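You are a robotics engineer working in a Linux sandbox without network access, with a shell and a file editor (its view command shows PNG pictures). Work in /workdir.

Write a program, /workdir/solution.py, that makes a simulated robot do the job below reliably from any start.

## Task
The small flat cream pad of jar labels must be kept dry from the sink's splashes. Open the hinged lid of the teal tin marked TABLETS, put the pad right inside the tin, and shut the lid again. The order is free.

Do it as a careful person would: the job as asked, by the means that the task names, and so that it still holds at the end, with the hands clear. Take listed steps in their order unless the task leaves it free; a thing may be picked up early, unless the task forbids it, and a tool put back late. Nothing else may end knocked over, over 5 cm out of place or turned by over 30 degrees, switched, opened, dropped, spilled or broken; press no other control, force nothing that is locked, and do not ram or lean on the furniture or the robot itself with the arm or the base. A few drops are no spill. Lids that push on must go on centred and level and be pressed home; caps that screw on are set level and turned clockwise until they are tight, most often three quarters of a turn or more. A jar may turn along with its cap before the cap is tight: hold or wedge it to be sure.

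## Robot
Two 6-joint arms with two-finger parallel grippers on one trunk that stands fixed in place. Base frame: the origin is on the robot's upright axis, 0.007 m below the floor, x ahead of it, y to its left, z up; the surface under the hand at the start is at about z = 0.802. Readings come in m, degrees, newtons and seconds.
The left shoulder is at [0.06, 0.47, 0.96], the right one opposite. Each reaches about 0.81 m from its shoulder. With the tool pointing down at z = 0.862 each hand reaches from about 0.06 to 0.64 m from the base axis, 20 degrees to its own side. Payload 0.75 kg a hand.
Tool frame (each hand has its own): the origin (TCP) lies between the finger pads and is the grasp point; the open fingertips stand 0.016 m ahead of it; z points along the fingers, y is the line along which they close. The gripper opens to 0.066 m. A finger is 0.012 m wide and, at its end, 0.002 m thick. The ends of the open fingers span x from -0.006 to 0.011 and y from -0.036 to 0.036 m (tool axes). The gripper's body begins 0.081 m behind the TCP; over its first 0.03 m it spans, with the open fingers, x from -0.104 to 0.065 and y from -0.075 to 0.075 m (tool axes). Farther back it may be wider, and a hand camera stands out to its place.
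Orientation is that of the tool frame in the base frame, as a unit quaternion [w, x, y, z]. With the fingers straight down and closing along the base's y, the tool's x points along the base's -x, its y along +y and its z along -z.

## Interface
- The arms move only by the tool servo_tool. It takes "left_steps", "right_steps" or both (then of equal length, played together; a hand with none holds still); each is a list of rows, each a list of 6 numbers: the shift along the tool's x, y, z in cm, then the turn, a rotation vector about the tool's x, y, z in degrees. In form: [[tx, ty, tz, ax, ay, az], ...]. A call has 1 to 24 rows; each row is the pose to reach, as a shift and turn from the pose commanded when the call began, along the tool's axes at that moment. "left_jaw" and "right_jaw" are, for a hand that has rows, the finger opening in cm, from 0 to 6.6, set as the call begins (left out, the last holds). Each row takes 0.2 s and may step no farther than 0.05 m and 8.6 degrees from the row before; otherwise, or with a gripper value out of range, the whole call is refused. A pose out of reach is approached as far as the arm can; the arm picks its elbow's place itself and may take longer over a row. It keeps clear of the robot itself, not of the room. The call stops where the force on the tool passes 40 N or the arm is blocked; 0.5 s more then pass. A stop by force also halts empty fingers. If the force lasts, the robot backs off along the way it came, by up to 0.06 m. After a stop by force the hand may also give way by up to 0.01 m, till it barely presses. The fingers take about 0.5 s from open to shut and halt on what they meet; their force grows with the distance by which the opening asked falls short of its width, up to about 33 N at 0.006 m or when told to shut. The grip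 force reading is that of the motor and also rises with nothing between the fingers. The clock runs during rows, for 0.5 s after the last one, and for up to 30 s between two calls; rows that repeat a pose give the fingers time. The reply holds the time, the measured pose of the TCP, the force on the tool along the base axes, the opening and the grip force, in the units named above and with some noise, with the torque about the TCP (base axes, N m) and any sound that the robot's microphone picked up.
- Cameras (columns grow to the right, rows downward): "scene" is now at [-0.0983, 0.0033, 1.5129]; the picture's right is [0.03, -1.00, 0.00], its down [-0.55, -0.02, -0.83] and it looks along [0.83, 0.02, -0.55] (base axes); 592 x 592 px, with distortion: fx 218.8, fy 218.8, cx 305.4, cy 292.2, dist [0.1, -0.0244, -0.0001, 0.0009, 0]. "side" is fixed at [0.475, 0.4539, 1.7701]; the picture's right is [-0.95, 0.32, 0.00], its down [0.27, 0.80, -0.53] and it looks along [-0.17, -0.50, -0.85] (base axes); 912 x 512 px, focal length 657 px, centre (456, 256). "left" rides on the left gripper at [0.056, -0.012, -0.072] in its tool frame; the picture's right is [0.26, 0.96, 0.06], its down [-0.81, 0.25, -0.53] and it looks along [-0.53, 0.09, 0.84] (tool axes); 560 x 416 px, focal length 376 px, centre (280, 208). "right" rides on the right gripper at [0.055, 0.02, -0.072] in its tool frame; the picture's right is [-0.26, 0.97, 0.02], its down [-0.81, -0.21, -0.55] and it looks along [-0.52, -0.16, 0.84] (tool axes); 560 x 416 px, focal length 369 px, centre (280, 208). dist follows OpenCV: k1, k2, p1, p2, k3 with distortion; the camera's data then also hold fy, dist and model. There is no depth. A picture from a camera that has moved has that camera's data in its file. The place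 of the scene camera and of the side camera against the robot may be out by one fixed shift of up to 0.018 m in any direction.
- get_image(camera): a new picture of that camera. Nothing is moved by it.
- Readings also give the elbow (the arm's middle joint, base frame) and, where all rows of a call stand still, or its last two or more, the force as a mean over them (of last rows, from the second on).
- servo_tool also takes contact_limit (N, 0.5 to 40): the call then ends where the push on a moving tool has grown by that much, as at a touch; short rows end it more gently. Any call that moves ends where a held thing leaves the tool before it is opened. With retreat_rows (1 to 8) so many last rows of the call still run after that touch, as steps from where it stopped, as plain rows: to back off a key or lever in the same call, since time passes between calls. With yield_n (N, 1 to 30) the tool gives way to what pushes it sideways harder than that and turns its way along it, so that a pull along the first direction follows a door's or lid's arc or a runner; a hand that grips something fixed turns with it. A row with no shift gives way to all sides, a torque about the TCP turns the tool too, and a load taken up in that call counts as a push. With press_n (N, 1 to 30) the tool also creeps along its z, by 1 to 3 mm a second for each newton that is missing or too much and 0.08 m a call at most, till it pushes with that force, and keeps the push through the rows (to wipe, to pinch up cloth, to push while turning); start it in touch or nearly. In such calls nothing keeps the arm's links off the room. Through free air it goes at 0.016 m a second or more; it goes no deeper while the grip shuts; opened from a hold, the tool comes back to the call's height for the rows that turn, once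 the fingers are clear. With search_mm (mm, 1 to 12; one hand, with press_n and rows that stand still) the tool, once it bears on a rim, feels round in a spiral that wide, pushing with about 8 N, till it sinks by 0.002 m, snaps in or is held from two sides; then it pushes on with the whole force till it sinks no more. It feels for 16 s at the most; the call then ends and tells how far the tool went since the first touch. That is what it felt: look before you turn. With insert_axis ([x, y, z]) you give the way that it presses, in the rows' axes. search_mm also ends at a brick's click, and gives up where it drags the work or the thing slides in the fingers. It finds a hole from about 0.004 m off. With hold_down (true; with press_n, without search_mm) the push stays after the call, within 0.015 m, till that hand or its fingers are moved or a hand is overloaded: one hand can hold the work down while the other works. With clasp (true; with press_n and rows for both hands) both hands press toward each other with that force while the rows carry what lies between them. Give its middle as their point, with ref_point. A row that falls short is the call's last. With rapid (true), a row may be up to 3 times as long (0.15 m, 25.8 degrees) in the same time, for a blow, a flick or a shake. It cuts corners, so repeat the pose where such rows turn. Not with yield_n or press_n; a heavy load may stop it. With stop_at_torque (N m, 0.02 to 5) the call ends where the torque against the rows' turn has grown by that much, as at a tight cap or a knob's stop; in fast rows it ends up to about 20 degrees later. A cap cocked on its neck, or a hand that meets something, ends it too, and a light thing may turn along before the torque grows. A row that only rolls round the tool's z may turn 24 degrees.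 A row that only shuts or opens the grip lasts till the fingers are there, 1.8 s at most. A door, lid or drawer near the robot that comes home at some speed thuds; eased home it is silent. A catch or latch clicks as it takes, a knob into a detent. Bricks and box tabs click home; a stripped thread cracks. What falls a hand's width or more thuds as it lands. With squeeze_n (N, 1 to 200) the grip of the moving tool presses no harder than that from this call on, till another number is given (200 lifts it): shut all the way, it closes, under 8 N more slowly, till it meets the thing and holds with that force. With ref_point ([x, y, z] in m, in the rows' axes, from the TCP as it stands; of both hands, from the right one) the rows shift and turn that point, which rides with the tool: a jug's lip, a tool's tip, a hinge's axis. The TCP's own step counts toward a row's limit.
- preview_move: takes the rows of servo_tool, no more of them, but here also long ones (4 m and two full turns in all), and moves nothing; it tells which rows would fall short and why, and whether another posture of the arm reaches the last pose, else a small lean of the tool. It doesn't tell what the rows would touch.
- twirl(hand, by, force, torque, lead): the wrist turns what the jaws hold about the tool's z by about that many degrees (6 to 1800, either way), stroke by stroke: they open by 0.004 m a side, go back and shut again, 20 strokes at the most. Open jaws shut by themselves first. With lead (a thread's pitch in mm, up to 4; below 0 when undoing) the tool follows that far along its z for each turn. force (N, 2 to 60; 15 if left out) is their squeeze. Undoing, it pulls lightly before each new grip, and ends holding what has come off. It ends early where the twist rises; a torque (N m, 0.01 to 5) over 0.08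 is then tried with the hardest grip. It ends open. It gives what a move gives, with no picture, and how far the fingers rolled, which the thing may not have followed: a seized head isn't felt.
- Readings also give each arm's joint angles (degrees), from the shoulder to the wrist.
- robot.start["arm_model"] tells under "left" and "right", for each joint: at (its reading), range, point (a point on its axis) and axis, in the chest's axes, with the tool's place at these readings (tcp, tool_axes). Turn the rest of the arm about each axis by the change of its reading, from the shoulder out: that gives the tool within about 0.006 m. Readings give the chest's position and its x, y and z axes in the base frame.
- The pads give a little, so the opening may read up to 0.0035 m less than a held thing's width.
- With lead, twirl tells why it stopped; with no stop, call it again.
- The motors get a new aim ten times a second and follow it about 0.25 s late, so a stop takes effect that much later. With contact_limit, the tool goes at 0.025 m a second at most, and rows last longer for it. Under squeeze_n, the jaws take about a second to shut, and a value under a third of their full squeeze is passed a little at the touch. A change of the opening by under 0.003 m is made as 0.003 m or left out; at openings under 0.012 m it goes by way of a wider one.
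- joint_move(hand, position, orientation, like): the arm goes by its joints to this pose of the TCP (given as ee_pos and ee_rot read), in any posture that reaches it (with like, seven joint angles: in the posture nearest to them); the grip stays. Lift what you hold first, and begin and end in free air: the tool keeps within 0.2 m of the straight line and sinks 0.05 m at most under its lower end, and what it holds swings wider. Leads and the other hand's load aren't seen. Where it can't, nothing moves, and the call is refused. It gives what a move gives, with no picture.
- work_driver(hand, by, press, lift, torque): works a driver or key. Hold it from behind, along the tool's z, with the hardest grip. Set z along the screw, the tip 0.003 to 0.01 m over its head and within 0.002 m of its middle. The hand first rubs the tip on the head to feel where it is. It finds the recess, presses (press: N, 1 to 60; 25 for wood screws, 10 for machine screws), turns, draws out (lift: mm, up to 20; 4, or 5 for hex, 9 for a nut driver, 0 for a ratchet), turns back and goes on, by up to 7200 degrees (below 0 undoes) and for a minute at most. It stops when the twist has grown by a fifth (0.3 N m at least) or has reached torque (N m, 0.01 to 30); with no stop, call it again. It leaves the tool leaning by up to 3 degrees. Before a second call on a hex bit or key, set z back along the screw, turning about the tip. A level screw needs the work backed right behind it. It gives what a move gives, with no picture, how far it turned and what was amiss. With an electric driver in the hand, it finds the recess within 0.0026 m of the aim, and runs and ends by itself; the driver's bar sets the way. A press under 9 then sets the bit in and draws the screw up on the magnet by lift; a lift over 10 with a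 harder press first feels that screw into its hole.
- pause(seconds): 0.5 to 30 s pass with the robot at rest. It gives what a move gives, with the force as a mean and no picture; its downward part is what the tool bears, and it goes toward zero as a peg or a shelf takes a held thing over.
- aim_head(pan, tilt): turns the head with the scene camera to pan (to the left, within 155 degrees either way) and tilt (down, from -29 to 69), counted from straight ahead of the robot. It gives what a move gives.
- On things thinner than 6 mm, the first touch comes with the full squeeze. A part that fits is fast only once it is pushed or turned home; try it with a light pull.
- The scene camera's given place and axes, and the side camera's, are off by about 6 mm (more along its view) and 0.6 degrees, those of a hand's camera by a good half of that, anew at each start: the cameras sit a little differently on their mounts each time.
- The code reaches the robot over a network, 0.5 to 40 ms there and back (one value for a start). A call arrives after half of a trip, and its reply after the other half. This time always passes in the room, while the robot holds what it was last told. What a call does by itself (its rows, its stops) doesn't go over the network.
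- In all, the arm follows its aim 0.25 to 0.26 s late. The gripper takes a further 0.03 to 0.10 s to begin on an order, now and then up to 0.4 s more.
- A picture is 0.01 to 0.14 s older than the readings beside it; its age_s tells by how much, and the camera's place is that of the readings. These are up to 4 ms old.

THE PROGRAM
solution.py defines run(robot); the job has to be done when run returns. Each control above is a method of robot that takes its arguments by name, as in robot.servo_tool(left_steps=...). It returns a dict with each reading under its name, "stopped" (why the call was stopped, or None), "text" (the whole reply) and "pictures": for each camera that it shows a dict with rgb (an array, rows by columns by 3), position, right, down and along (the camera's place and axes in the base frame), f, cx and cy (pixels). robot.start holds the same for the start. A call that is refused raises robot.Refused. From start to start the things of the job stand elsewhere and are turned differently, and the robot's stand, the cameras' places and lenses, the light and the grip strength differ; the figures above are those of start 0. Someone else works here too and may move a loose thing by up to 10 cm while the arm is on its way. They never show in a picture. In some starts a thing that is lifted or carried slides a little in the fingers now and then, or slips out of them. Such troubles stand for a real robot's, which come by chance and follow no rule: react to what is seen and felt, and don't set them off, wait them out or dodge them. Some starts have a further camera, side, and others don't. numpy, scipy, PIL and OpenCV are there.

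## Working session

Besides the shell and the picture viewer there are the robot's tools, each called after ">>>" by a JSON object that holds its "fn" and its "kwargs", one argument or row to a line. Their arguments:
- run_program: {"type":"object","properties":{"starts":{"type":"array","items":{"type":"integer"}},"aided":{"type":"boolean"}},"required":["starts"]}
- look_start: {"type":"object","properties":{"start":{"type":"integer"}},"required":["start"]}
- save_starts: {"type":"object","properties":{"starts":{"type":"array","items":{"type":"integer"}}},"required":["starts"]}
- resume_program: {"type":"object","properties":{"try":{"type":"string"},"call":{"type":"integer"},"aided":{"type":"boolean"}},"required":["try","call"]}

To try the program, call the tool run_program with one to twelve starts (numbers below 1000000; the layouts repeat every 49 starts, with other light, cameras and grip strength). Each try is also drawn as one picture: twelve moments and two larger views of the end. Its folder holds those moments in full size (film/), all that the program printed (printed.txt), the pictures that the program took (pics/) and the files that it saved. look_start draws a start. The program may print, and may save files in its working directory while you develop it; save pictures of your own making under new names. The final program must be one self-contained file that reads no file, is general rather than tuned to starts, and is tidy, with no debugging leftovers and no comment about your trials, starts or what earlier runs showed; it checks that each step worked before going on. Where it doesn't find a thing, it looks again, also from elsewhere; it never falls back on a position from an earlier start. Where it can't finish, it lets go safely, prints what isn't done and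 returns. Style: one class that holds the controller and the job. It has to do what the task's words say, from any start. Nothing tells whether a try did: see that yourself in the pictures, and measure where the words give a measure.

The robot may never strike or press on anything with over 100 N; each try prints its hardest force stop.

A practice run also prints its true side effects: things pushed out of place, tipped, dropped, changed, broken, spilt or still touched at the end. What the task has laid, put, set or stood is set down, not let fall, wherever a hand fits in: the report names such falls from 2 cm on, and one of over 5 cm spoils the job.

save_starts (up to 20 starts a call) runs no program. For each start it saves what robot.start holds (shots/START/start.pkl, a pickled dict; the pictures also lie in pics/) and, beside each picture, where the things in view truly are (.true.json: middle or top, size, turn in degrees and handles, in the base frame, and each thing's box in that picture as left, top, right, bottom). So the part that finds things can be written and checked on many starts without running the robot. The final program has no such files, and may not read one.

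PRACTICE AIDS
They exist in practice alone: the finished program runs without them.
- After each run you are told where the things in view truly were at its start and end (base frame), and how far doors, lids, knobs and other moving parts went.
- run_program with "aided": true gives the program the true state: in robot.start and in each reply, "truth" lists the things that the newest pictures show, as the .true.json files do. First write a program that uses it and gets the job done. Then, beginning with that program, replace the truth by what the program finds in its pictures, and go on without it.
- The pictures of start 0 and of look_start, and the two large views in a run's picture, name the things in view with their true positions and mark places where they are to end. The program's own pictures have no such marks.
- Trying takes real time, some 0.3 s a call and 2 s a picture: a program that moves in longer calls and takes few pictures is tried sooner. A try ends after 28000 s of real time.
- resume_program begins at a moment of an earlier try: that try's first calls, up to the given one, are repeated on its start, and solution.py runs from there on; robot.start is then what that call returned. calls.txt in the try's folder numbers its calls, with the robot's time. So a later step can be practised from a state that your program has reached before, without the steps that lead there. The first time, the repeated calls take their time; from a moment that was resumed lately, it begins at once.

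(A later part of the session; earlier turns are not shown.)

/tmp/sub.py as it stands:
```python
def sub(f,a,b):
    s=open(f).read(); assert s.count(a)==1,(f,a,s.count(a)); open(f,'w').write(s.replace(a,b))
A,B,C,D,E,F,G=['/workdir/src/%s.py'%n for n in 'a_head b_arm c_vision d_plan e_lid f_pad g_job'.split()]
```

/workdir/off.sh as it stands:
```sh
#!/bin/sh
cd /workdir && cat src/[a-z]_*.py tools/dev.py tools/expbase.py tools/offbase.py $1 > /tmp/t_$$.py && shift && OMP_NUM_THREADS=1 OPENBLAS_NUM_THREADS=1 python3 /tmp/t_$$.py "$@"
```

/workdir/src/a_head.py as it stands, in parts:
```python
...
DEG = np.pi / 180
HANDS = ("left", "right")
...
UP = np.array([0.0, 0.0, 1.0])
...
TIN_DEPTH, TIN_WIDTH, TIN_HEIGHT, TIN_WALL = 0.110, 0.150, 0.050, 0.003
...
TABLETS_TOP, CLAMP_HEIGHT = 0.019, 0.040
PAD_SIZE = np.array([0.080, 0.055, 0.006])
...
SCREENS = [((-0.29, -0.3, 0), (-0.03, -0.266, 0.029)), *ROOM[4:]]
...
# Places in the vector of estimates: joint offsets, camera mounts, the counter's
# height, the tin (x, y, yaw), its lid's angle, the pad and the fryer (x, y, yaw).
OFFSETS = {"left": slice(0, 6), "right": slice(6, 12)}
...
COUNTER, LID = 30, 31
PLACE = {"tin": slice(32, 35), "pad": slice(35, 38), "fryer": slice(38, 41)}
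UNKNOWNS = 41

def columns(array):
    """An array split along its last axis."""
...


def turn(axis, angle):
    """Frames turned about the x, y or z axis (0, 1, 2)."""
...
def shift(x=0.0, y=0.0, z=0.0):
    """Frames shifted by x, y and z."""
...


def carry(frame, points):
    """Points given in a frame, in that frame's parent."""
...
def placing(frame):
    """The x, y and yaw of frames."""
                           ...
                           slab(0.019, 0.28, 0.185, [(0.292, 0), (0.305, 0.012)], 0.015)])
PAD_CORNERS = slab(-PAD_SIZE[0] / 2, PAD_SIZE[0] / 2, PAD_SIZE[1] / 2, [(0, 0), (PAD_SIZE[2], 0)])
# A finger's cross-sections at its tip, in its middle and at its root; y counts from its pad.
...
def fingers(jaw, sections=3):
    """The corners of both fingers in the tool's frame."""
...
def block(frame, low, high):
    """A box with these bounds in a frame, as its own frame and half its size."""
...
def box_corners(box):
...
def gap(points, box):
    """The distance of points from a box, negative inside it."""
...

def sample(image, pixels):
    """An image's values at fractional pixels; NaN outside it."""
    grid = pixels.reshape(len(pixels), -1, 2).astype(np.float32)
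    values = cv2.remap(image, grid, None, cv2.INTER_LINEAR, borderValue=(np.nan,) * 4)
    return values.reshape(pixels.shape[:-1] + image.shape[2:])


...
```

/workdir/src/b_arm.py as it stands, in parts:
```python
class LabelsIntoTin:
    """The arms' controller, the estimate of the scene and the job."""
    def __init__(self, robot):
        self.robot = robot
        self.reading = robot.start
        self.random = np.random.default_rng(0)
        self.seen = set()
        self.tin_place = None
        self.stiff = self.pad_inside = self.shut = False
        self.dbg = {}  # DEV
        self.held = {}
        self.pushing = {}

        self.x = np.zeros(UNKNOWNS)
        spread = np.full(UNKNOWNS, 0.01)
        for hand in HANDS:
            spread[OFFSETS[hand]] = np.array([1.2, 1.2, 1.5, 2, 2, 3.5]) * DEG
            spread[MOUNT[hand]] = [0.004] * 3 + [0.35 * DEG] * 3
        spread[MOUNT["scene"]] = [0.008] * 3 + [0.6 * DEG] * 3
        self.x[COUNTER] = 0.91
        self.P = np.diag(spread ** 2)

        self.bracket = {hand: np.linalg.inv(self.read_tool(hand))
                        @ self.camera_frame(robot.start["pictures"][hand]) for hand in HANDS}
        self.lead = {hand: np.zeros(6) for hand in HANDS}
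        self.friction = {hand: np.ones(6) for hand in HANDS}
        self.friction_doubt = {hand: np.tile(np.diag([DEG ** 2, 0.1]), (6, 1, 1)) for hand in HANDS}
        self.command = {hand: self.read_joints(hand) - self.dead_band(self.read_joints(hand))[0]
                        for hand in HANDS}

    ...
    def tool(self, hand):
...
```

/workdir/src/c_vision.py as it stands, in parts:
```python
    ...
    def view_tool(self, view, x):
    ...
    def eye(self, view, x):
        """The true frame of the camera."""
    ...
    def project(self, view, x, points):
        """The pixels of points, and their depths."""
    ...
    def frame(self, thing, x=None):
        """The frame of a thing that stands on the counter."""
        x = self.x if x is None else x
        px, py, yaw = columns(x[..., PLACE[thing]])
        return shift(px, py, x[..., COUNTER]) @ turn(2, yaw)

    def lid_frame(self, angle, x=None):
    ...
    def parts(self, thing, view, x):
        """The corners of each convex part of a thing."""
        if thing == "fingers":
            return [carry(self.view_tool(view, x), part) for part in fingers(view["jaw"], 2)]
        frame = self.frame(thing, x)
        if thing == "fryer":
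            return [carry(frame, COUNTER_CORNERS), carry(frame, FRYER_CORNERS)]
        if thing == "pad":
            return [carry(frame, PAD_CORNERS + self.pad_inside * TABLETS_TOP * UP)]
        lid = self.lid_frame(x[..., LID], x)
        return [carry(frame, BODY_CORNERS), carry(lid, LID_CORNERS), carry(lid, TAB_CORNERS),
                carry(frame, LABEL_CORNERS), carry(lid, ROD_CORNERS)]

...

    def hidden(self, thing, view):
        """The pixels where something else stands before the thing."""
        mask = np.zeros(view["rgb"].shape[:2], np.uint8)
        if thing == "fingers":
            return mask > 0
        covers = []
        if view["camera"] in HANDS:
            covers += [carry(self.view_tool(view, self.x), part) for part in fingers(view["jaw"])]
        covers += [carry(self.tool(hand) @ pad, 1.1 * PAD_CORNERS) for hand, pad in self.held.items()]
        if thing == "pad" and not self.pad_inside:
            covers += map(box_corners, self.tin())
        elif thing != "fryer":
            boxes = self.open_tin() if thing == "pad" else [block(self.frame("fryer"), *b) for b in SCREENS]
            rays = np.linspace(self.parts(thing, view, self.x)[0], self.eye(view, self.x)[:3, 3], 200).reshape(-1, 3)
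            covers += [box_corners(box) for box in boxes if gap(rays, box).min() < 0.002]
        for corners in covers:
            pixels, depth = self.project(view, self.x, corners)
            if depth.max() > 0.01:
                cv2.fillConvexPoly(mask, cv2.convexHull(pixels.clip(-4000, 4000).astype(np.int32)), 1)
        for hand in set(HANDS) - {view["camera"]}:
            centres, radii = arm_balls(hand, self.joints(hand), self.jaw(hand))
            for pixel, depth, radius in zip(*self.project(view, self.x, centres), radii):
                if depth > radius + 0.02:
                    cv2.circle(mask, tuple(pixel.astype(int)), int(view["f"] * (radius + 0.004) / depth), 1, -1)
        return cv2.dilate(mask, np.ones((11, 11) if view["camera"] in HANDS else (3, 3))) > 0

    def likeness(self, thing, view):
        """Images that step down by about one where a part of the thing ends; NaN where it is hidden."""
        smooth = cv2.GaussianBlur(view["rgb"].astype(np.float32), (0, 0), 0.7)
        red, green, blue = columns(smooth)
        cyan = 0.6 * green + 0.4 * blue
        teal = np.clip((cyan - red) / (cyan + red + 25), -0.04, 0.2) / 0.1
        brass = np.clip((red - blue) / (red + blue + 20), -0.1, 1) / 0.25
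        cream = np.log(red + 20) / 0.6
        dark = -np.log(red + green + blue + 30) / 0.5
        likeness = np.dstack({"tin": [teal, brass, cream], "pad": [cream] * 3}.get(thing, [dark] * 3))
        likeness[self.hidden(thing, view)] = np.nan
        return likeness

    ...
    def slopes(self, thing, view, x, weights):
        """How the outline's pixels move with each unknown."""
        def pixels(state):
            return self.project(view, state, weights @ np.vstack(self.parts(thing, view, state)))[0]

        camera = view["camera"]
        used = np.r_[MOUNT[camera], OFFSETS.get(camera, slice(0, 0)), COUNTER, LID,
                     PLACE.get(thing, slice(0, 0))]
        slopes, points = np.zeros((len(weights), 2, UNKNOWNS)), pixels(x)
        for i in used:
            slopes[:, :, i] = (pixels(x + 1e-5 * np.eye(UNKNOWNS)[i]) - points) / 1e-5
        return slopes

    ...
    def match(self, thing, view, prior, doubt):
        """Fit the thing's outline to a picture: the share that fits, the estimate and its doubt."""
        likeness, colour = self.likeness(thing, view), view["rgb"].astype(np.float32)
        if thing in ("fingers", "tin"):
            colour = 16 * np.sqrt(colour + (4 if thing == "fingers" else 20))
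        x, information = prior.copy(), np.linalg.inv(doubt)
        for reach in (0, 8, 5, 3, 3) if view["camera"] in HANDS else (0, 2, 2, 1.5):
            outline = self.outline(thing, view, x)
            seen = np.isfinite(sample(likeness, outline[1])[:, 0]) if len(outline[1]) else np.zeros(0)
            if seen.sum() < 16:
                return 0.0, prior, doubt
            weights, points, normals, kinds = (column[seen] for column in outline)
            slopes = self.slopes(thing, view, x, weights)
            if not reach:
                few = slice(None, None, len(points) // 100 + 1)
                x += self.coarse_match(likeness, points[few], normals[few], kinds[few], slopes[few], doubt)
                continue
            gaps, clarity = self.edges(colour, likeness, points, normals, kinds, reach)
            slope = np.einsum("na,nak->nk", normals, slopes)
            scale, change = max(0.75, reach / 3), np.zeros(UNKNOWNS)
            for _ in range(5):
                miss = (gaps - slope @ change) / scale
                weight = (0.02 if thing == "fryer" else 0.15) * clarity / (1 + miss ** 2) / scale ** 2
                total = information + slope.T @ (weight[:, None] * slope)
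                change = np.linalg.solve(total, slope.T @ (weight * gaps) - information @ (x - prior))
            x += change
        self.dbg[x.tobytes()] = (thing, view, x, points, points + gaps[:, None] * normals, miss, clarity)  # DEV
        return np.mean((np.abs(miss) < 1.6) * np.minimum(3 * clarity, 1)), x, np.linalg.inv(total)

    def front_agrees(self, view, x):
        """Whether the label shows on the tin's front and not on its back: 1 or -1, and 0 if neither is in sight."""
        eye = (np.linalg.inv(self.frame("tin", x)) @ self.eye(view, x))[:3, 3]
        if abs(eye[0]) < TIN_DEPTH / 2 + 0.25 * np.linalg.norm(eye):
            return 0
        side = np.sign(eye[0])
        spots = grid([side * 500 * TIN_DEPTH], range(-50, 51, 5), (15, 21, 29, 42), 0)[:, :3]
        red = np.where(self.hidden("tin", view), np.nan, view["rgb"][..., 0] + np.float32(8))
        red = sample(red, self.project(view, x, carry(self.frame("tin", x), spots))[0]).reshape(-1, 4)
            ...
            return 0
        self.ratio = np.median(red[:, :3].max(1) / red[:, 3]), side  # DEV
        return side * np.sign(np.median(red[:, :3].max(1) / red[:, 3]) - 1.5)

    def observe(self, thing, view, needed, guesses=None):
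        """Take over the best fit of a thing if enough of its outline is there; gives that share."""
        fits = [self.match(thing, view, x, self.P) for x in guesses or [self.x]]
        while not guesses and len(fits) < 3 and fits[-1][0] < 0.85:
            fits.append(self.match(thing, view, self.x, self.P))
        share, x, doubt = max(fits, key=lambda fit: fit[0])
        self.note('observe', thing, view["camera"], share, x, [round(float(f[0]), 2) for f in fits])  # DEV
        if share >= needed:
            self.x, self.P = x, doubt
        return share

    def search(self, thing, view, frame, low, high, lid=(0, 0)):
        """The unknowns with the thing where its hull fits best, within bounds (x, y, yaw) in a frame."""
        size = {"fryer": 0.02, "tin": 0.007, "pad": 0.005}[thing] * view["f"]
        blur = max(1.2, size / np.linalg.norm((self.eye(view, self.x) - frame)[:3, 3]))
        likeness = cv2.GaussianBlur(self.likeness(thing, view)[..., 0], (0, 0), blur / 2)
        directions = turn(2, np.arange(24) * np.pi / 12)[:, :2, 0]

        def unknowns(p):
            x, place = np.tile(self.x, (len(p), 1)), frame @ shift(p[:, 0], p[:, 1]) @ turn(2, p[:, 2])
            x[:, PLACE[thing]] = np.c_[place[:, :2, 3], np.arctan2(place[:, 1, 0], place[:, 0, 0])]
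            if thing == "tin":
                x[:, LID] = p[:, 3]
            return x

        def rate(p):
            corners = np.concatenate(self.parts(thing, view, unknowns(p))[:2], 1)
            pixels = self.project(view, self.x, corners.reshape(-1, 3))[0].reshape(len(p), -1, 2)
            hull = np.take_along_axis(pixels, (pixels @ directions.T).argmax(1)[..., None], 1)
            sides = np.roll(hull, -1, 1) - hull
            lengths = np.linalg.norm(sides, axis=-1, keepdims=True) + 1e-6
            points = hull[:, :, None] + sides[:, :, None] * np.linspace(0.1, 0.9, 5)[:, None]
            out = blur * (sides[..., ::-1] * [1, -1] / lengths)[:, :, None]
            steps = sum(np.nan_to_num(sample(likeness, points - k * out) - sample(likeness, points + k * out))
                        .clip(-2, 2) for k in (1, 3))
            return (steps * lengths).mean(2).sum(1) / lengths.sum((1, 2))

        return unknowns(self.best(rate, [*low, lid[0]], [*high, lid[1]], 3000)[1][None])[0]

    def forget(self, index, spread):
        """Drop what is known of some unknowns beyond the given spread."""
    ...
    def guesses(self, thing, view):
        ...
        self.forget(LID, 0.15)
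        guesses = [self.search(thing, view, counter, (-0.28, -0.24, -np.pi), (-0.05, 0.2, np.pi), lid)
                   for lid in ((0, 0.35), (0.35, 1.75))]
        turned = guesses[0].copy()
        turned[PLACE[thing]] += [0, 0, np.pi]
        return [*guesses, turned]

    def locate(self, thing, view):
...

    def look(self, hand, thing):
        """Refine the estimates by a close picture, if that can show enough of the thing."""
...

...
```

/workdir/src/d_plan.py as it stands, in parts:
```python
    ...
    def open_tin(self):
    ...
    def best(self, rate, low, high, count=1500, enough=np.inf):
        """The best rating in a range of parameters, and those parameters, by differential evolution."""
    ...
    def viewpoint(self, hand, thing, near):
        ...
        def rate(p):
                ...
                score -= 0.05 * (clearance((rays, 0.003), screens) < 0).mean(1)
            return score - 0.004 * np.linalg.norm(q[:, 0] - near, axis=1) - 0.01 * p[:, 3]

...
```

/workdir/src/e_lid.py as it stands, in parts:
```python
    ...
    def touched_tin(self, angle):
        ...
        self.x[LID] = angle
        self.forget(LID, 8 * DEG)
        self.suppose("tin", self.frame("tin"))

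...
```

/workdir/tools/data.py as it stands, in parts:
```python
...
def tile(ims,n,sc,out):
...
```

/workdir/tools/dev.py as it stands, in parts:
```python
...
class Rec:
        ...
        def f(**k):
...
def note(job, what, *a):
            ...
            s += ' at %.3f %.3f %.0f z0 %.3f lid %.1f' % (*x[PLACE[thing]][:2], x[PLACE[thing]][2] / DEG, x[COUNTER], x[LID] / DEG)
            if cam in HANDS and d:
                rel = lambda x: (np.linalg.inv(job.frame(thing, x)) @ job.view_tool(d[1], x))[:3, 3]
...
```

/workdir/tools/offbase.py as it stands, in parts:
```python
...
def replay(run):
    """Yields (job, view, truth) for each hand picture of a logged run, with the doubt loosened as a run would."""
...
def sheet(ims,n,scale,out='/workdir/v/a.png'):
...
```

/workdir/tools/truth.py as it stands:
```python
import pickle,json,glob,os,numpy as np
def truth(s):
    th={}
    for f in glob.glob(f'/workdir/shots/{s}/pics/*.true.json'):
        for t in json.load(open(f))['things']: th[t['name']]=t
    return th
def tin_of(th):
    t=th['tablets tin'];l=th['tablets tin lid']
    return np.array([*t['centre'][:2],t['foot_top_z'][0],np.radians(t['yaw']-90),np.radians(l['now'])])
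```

```bash
cd /workdir && python3 - <<'EOF'
exec(open('/tmp/sub.py').read())
sub(C,'''        self.ratio = np.median(red[:, :3].max(1) / red[:, 3]), side  # DEV
''','')
sub(C,'red[:, 3]) - 1.5)','red[:, 3]) - 1.65)')
sub(C,'''        return np.mean((np.abs(miss) < 1.6) * np.minimum(3 * clarity, 1)), x, np.linalg.inv(total)
''','''        share = np.mean((np.abs(miss) < 1.6) * np.minimum(3 * clarity, 1))
        if thing == "tin" and self.front_votes + self.front_agrees(view, x) < 0:
            share /= 2
        return share, x, np.linalg.inv(total)
''')
sub(C,'''            self.x, self.P = x, doubt
''','''            self.x, self.P = x, doubt
            self.front_votes += thing == "tin" and self.front_agrees(view, x)
''')
sub(C,'''        guesses = [self.search(thing, view, counter, (-0.28, -0.24, -np.pi), (-0.05, 0.2, np.pi), lid)
                   for lid in ((0, 0.35), (0.35, 1.75))]
        turned = guesses[0].copy()
        turned[PLACE[thing]] += [0, 0, np.pi]
        return [*guesses, turned]
''','''        yaw, swing = placing(np.linalg.inv(counter) @ self.frame(thing))[2], np.pi / (2 if self.front_votes > 0 else 1)
        guesses = [self.search(thing, view, counter, (-0.28, -0.24, yaw - swing), (-0.05, 0.2, yaw + swing), lid)
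                   for lid in ((0, 0.35), (0.35, 1.75))]
        turned = guesses[0].copy()
        turned[PLACE[thing]] += [0, 0, np.pi]
        return guesses if self.front_votes > 0 else [*guesses, turned]
''')
sub(B,'''        self.tin_place = None
''','''        self.tin_place = None
        self.front_votes = 0
''')
sub(D,'''            return score - 0.004 * np.linalg''','''            elif self.front_votes < 1:
                score += 0.03 * np.abs(np.cos(p[:, 0] - placing(self.frame("tin"))[2]) * np.sin(p[:, 1]))
            return score - 0.004 * np.linalg''')
EOF
awk '$1>=70 && $1<=90' runs/042_start13/fits.txt | cut -c1-150; ls runs/042_start13/pics | grep png | sed -n 20,40p | tr '\n' ' '; python3 tools/fs.py 3 0.9 '042_start13:08[5-9]_pad,09[0-3]_pad'
```

```text
71 pad/left [1.0] at 0.409 0.242 22 z0 0.908 lid 100.2 rel [0. 0. 1.]
73 pad/left [1.0] at 0.409 0.242 22 z0 0.908 lid 100.3 rel [-0. -0. -0.]
76 down  l -0,-0,1 F -4,-1,11 w 66.0 | tin [0.416, -0.038, 0.932] 173.0 0 lid 99.4
78 grip  l 1,-0,1 F -1,2,11 w 54.4 | tin [0.416, -0.038, 0.932] 173.0 0 lid 99.4
81 STOP stopped in row 19 (left hand): the held thing left the tool; the comma [-0.5, 3.0, -1.5] [-1.3, -2.0, -0.5]
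81 TROUBLE the pad isn't between the fingers
85 fryer/scene [0.67, 0.67, 0.67] at 0.633 0.121 -5 z0 0.908 lid 100.3
85 fryer/scene [0.63, 0.64] at 0.630 0.114 -5 z0 0.908 lid 100.3
85 tin/scene [0.9] at 0.411 -0.036 83 z0 0.908 lid 100.3
85 pad/scene [0.14, 0.14, 0.14] at 0.408 0.242 22 z0 0.908 lid 100.3
85 pad/scene [0.65] at 0.392 0.056 174 z0 0.908 lid 100.3
87 tin/left [0.66, 0.67, 0.67] at 0.411 -0.037 83 z0 0.908 lid 100.2 rel [ 2. -1.  0.]
87 tin/left [0.37, 0.17, 0.23] at 0.419 -0.146 -97 z0 0.909 lid 15.2 rel [-338. -193.    0.]
89 pad/left [0.41, 0.41, 0.4] at 0.391 0.055 173 z0 0.908 lid 100.2 rel [-1. -2. -0.]
89 pad/left [0.47] at 0.376 0.044 86 z0 0.908 lid 100.2 rel [37. 66. -1.]
061_left.png 063_left.png 072_scene.png 075_left.png 078_left.png 082_left.png 085_left.png 087_left.png 090_scene.png 092_scene.png 100_scene.png 102_left.png 104_left.png 107_left.png 109_left.png 111_left.png 114_left.png 118_scene.png 120_left.png 122_left.png 124_left.png 
```

View /workdir/v/a.png

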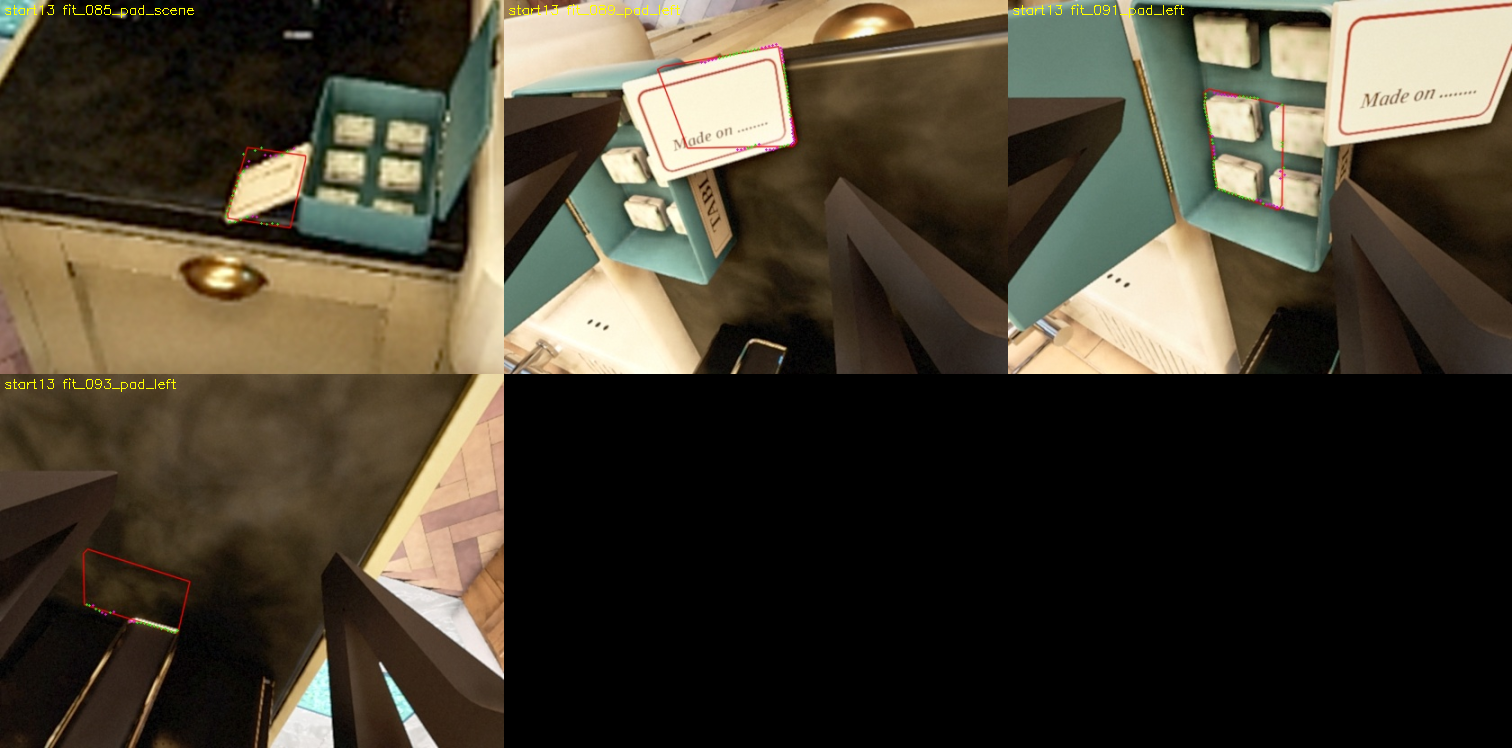

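```bash
cd /workdir && python3 - <<'EOF'
exec(open('/tmp/sub.py').read())
sub(A,'''# height, the tin (x, y, yaw), its lid's angle, the pad and the fryer (x, y, yaw).''','''# height, the lid's angle, each thing's x, y and yaw, and the pad's height, pitch and roll.''')
sub(A,'UNKNOWNS = 41','POISE, UNKNOWNS = slice(41, 44), 44\nFLAT, TILTED = (0.0001, 0.001, 0.001), (0.004, 0.08, 0.08)')
sub(C,'''        """The frame of a thing that stands on the counter."""
        x = self.x if x is None else x
        px, py, yaw = columns(x[..., PLACE[thing]])
        return shift(px, py, x[..., COUNTER]) @ turn(2, yaw)
''','''        """The frame in the middle of a thing's underside."""
        x = self.x if x is None else x
        px, py, yaw = columns(x[..., PLACE[thing]])
        frame = shift(px, py, x[..., COUNTER]) @ turn(2, yaw)
        height, pitch, roll = columns(x[..., POISE])
        return frame @ shift(z=height) @ turn(1, pitch) @ turn(0, roll) if thing == "pad" else frame
''')
sub(C,'PAD_CORNERS + self.pad_inside * TABLETS_TOP * UP','PAD_CORNERS')
s=open(C).read()
a=s.index('    def hidden(self'); b=s.index('        for corners in covers:')
s=s[:a]+'''    def screens(self, thing, view, x):
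        """The boxes that stand between the camera and a thing."""
        boxes = {"pad": self.open_tin(), "tin": [block(self.frame("fryer"), *bounds) for bounds in SCREENS]}
        rays = np.linspace(self.parts(thing, view, x)[0], self.eye(view, x)[:3, 3], 200)[8:].reshape(-1, 3)
        return [box for box in boxes.get(thing, []) if gap(rays, box).min() < 0.001]

    def hidden(self, view, screens):
        """The pixels that the arms, a held pad and some boxes cover."""
        mask = np.zeros(view["rgb"].shape[:2], np.uint8)
        covers = [box_corners(box) for box in screens]
        if view["camera"] in HANDS:
            covers += [carry(self.view_tool(view, self.x), part) for part in fingers(view["jaw"])]
        covers += [carry(self.tool(hand) @ pad, 1.1 * PAD_CORNERS) for hand, pad in self.held.items()]
'''+s[b:]
a=s.index('    def observe(self'); b=s.index('    def look(self')
s=s[:a]+'''    def observe(self, thing, view, needed, guesses=None):
        """Take over the best fit of a thing if enough of its outline is there; gives that share."""
        fits = []
        for guess in guesses or [(self.x, self.P)] * 3:
            fits.append(self.match(thing, view, *guess))
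            if fits[-1][0] > (0.95 if guesses and thing == "tin" else 0.85):
                break
        share, x, doubt = max(fits, key=lambda fit: fit[0])
        self.note('observe', thing, view["camera"], share, x, [round(float(f[0]), 2) for f in fits])  # DEV
        if share >= needed:
            self.x, self.P = x, doubt
            self.front_votes += thing == "tin" and self.front_agrees(view, x)
        return share

    def search(self, thing, view, frame, low, high, screens=()):
        """The unknowns and their doubt with the thing where its hull fits best, within bounds in a frame.

        The bounds are those of x, y, yaw and a slope: the lid's angle, the pad's pitch or, if negative, its roll.
        """
        size = {"fryer": 0.02, "tin": 0.007, "pad": 0.005}[thing] * view["f"]
        blur = max(1.2, size / np.linalg.norm((self.eye(view, self.x) - frame)[:3, 3]))
        likeness = cv2.GaussianBlur(self.likeness(thing, view, screens)[..., 0], (0, 0), blur / 2)
        directions = turn(2, np.arange(24) * np.pi / 12)[:, :2, 0]

        def unknowns(p):
            px, py, yaw, slope = p.T
            x = np.tile(self.x, (len(p), 1))
            x[:, PLACE[thing]] = np.transpose(placing(frame @ shift(px, py) @ turn(2, yaw)))
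            if thing == "tin":
                x[:, LID] = slope
            if thing == "pad":
                tilts = np.c_[slope, -slope].clip(0)
                x[:, POISE] = np.c_[frame[2, 3] - self.x[COUNTER] + np.sin(tilts) @ PAD_SIZE[:2] / 2, tilts]
            return x

        def rate(p):
            corners = np.concatenate(self.parts(thing, view, unknowns(p))[:2], 1)
            pixels = self.project(view, self.x, corners.reshape(-1, 3))[0].reshape(len(p), -1, 2)
            hull = np.take_along_axis(pixels, (pixels @ directions.T).argmax(1)[..., None], 1)
            sides = np.roll(hull, -1, 1) - hull
            lengths = np.linalg.norm(sides, axis=-1, keepdims=True) + 1e-6
            points = hull[:, :, None] + sides[:, :, None] * np.linspace(0.1, 0.9, 5)[:, None]
            out = blur * (sides[..., ::-1] * [1, -1] / lengths)[:, :, None]
            steps = sum(np.nan_to_num(sample(likeness, points - k * out) - sample(likeness, points + k * out))
                        .clip(-2, 2) for k in (1, 3))
            return (steps * lengths).mean(2).sum(1) / lengths.sum((1, 2))

        doubt = forgotten(self.P, PLACE[thing], [0.012, 0.012, 0.08])
        if thing == "tin":
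            doubt = forgotten(doubt, LID, 0.15)
        if thing == "pad":
            doubt = forgotten(doubt, POISE, TILTED if low[3] < high[3] else FLAT)
        return unknowns(self.best(rate, low, high, 3000)[1][None])[0], doubt

    def loosen(self, index, spread):
        """Allow for a change of some unknowns."""
        index = np.r_[index]
        self.P[index, index] += np.square(spread)

    def suppose(self, thing, frame):
        """Take a thing to be at about this frame."""
        self.x[PLACE[thing]] = placing(frame)
        self.loosen(PLACE[thing], [0.004, 0.004, 3 * DEG])
        if thing == "pad":
            self.x[POISE] = frame[2, 3] - self.x[COUNTER], -np.arcsin(frame[2, 0]), np.arctan2(*frame[2, 1:3])
            self.P = forgotten(self.P, POISE, TILTED if self.x[POISE][0] > 0.002 else FLAT)

    def guesses(self, thing, view):
        """Search a picture for a thing anew, in each way that it may stand or lie."""
        counter, tin = self.frame("fryer"), self.frame("tin")
        if thing == "fryer":
            yield from [self.search(thing, view, shift(z=self.x[COUNTER]), (0.4, -0.3, -1, 0), (0.9, 0.5, 1, 0))] * 2
        elif thing == "tin":
            yaw, swing = placing(np.linalg.inv(counter) @ tin)[2], np.pi / (2 if self.front_votes > 0 else 1)
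            for low, high in ((0.35, 1.75), (0, 0.35)):
                x, doubt = self.search(thing, view, counter, (-0.28, -0.24, yaw - swing, low),
                                       (-0.05, 0.2, yaw + swing, high))
                yield x, doubt
            if self.front_votes < 1:
                yield x + np.pi * np.eye(UNKNOWNS)[PLACE[thing]][2], doubt
        else:
            yield self.search(thing, view, counter, (-0.28, -0.24, 0, 0), (-0.03, 0.2, np.pi, 0), self.tin())
            if self.x[LID] > 60 * DEG:
                for low, high in ((0, 0), (0, 0.9), (-0.9, 0)):
                    yield self.search(thing, view, tin @ shift(z=TABLETS_TOP), (-0.055, -0.075, -np.pi, low),
                                      (0.055, 0.075, np.pi, high))
            for level, low, high in ((0, 0.3, 1.2), (0, -1.3, -0.3), (TIN_HEIGHT, -0.1, 0.1)):
                yield self.search(thing, view, tin @ shift(z=level), (-0.1, -0.12, -np.pi, low),
                                  (0.1, 0.12, np.pi, high))

    def locate(self, thing, view):
        """Find a thing where it was or, if that fits clearly better, elsewhere. False if it isn't found."""
        needed, anew = {"fryer": (0.4, 0.4), "tin": (0.42, 0.52), "pad": (0.6, 0.7)}[thing]
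        share = thing in self.seen and self.observe(thing, view, needed)
        anew = max(anew, share + 0.12)
        if share < 0.8 and self.observe(thing, view, anew, self.guesses(thing, view)) >= anew:
            self.seen.add(thing)
            return True
        return share >= needed

'''+s[b:]
open(C,'w').write(s)
sub(C,'def likeness(self, thing, view):','def likeness(self, thing, view, screens):')
sub(C,'''        likeness[self.hidden(thing, view)] = np.nan
''','''        if thing != "fingers":
            likeness[self.hidden(view, screens)] = np.nan
''')
sub(C,'self.likeness(thing, view), view','self.likeness(thing, view, self.screens(thing, view, prior)), view')
sub(C,'self.hidden("tin", view)','self.hidden(view, self.screens("tin", view, x))')
sub(C,'''COUNTER, LID,
                     PLACE.get(thing, slice(0, 0))]''','''COUNTER, POISE if thing == "pad" else LID,
                     PLACE.get(thing, slice(0, 0))]''')
sub(E,'self.forget(LID, 8 * DEG)','self.P = forgotten(self.P, LID, 8 * DEG)')
sub(A,'''def sample(image''','''def forgotten(doubt, index, spread):
    """A covariance in which some unknowns are known only to the given spread."""
    doubt, index = doubt.copy(), np.r_[index]
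    doubt[index] = doubt[:, index] = 0
    doubt[index, index] = np.square(spread)
    return doubt


def sample(image''')
sub('/workdir/tools/dev.py',"            if cam in HANDS and d:","            if thing == 'pad': s += ' poise %s' % np.round(x[POISE] * [1000, 1 / DEG, 1 / DEG])\n            if cam in HANDS and d:")
open('/workdir/tools/offbase.py','a').write('''
def _forget(job,i,s): job.P=forgotten(job.P,i,s)
LabelsIntoTin.forget=_forget
''')
EOF
cat > /tmp/g.py <<'EOF'
# pad re-search on logged views: run first last
ims=[]
for a in sys.argv[1:]:
    run,lo,hi=a.split(':')
    for i,job,v,rec in replay(run):
        if i<int(lo): continue
        if i>int(hi): break
        t=rec.tin(); job.x[PLACE['tin']]=t[:3]; job.x[LID]=t[3]; job.front_votes=3; job.seen={'tin'}
        job.observe('tin',v,.45); t0=time.time(); job.locate('pad',v); p=rec.truth['pad of jar labels']
        print(i,job.last.split(' rel')[0][2:],'true',p['centre'],p['yaw'],p.get('tilt'),'%.1fs'%(time.time()-t0))
        if job.im is not None: ims.append(job.im)
sheet(ims,4,.7)
EOF
./off.sh /tmp/g.py 042_start13:85:93 042_start13:101:107 042_start0:40:50 042_start7:44:56
```

```text
85 pad/scene [0.67, 0.67, 0.75, 0.85] at 0.425 -0.040 -97 z0 0.907 lid 99.8 poise [29. -1. 21.] true [0.379, 0.052, 0.935] 83.0 41 0.4s
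87 pad/left [0.46, 0.46, 0.47, 0.59, 0.44, 0.5, 0.57] at 0.437 -0.032 -95 z0 0.907 lid 99.6 poise [24. -0. 10.] true [0.379, 0.052, 0.935] 83.0 41 0.7s
89 pad/left [0.49, 0.6, 0.41, 0.33, 0.88] at 0.377 0.050 83 z0 0.907 lid 99.4 poise [26. 41. -0.] true [0.379, 0.052, 0.935] 83.0 41 0.5s
91 pad/left [0.39, 0.54, 0.47, 0.56, 0.58, 0.6, 0.28] at 0.395 -0.054 -4 z0 0.907 lid 99.4 poise [22. -4. 29.] true [0.379, 0.052, 0.935] 83.0 41 0.8s
93 pad/left [0.05, 0.0, 0.0, 0.0, 0.0, 0.0, 0.0] at 0.607 0.171 36 z0 0.907 lid 99.4 poise [-0.  0. -0.] true [0.379, 0.052, 0.935] 83.0 41 0.3s
101 pad/scene [0.7, 0.89] at 0.396 -0.035 -97 z0 0.907 lid 99.8 poise [19. -0.  0.] true [0.379, 0.052, 0.935] 83.0 41 0.2s
103 pad/left [0.56, 0.55, 0.5, 0.52, 0.9] at 0.377 0.049 83 z0 0.907 lid 99.6 poise [26. 41. -1.] true [0.379, 0.052, 0.935] 83.0 41 0.5s
105 pad/left [0.49, 0.71, 0.52, 0.38, 0.99] at 0.377 0.049 84 z0 0.907 lid 99.4 poise [24. 36.  1.] true [0.379, 0.052, 0.935] 83.0 41 0.5s
107 pad/left [0.34, 0.4, 0.49, 0.49, 0.49, 0.58, 0.59] at 0.414 -0.007 -95 z0 0.907 lid 99.5 poise [50. -0.  4.] true [0.379, 0.052, 0.935] 83.0 41 0.8s
47 pad/left [0.44, 1.0] at 0.425 0.057 114 z0 0.917 lid 98.4 poise [19.  0. -0.] true [0.426, 0.057, 0.939] 114.0 0 0.2s
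49 pad/left [0.06, 0.54, 0.6, 0.57, 0.0, 0.19, 0.62] at 0.380 0.086 26 z0 0.917 lid 98.6 poise [54. -4.  3.] true [0.426, 0.057, 0.939] 114.0 0 0.7s
44 pad/right [0.25, 0.24, 0.47, 0.4, 0.55, 0.57, 0.0] at 0.446 -0.026 -166 z0 0.908 lid 97.3 poise [ 6. -2. 16.] true [0.417, -0.072, 0.995] 100.0 20 0.7s
52 pad/right [0.07, 0.88] at 0.413 -0.079 -78 z0 0.908 lid 97.0 poise [19.  0.  0.] true [0.414, -0.079, 0.93] 103.0 0 0.2s
55 pad/right [0.2, 0.71, 1.0] at 0.415 -0.079 102 z0 0.908 lid 97.1 poise [19.  1.  5.] true [0.414, -0.079, 0.93] 103.0 0 0.3s
```

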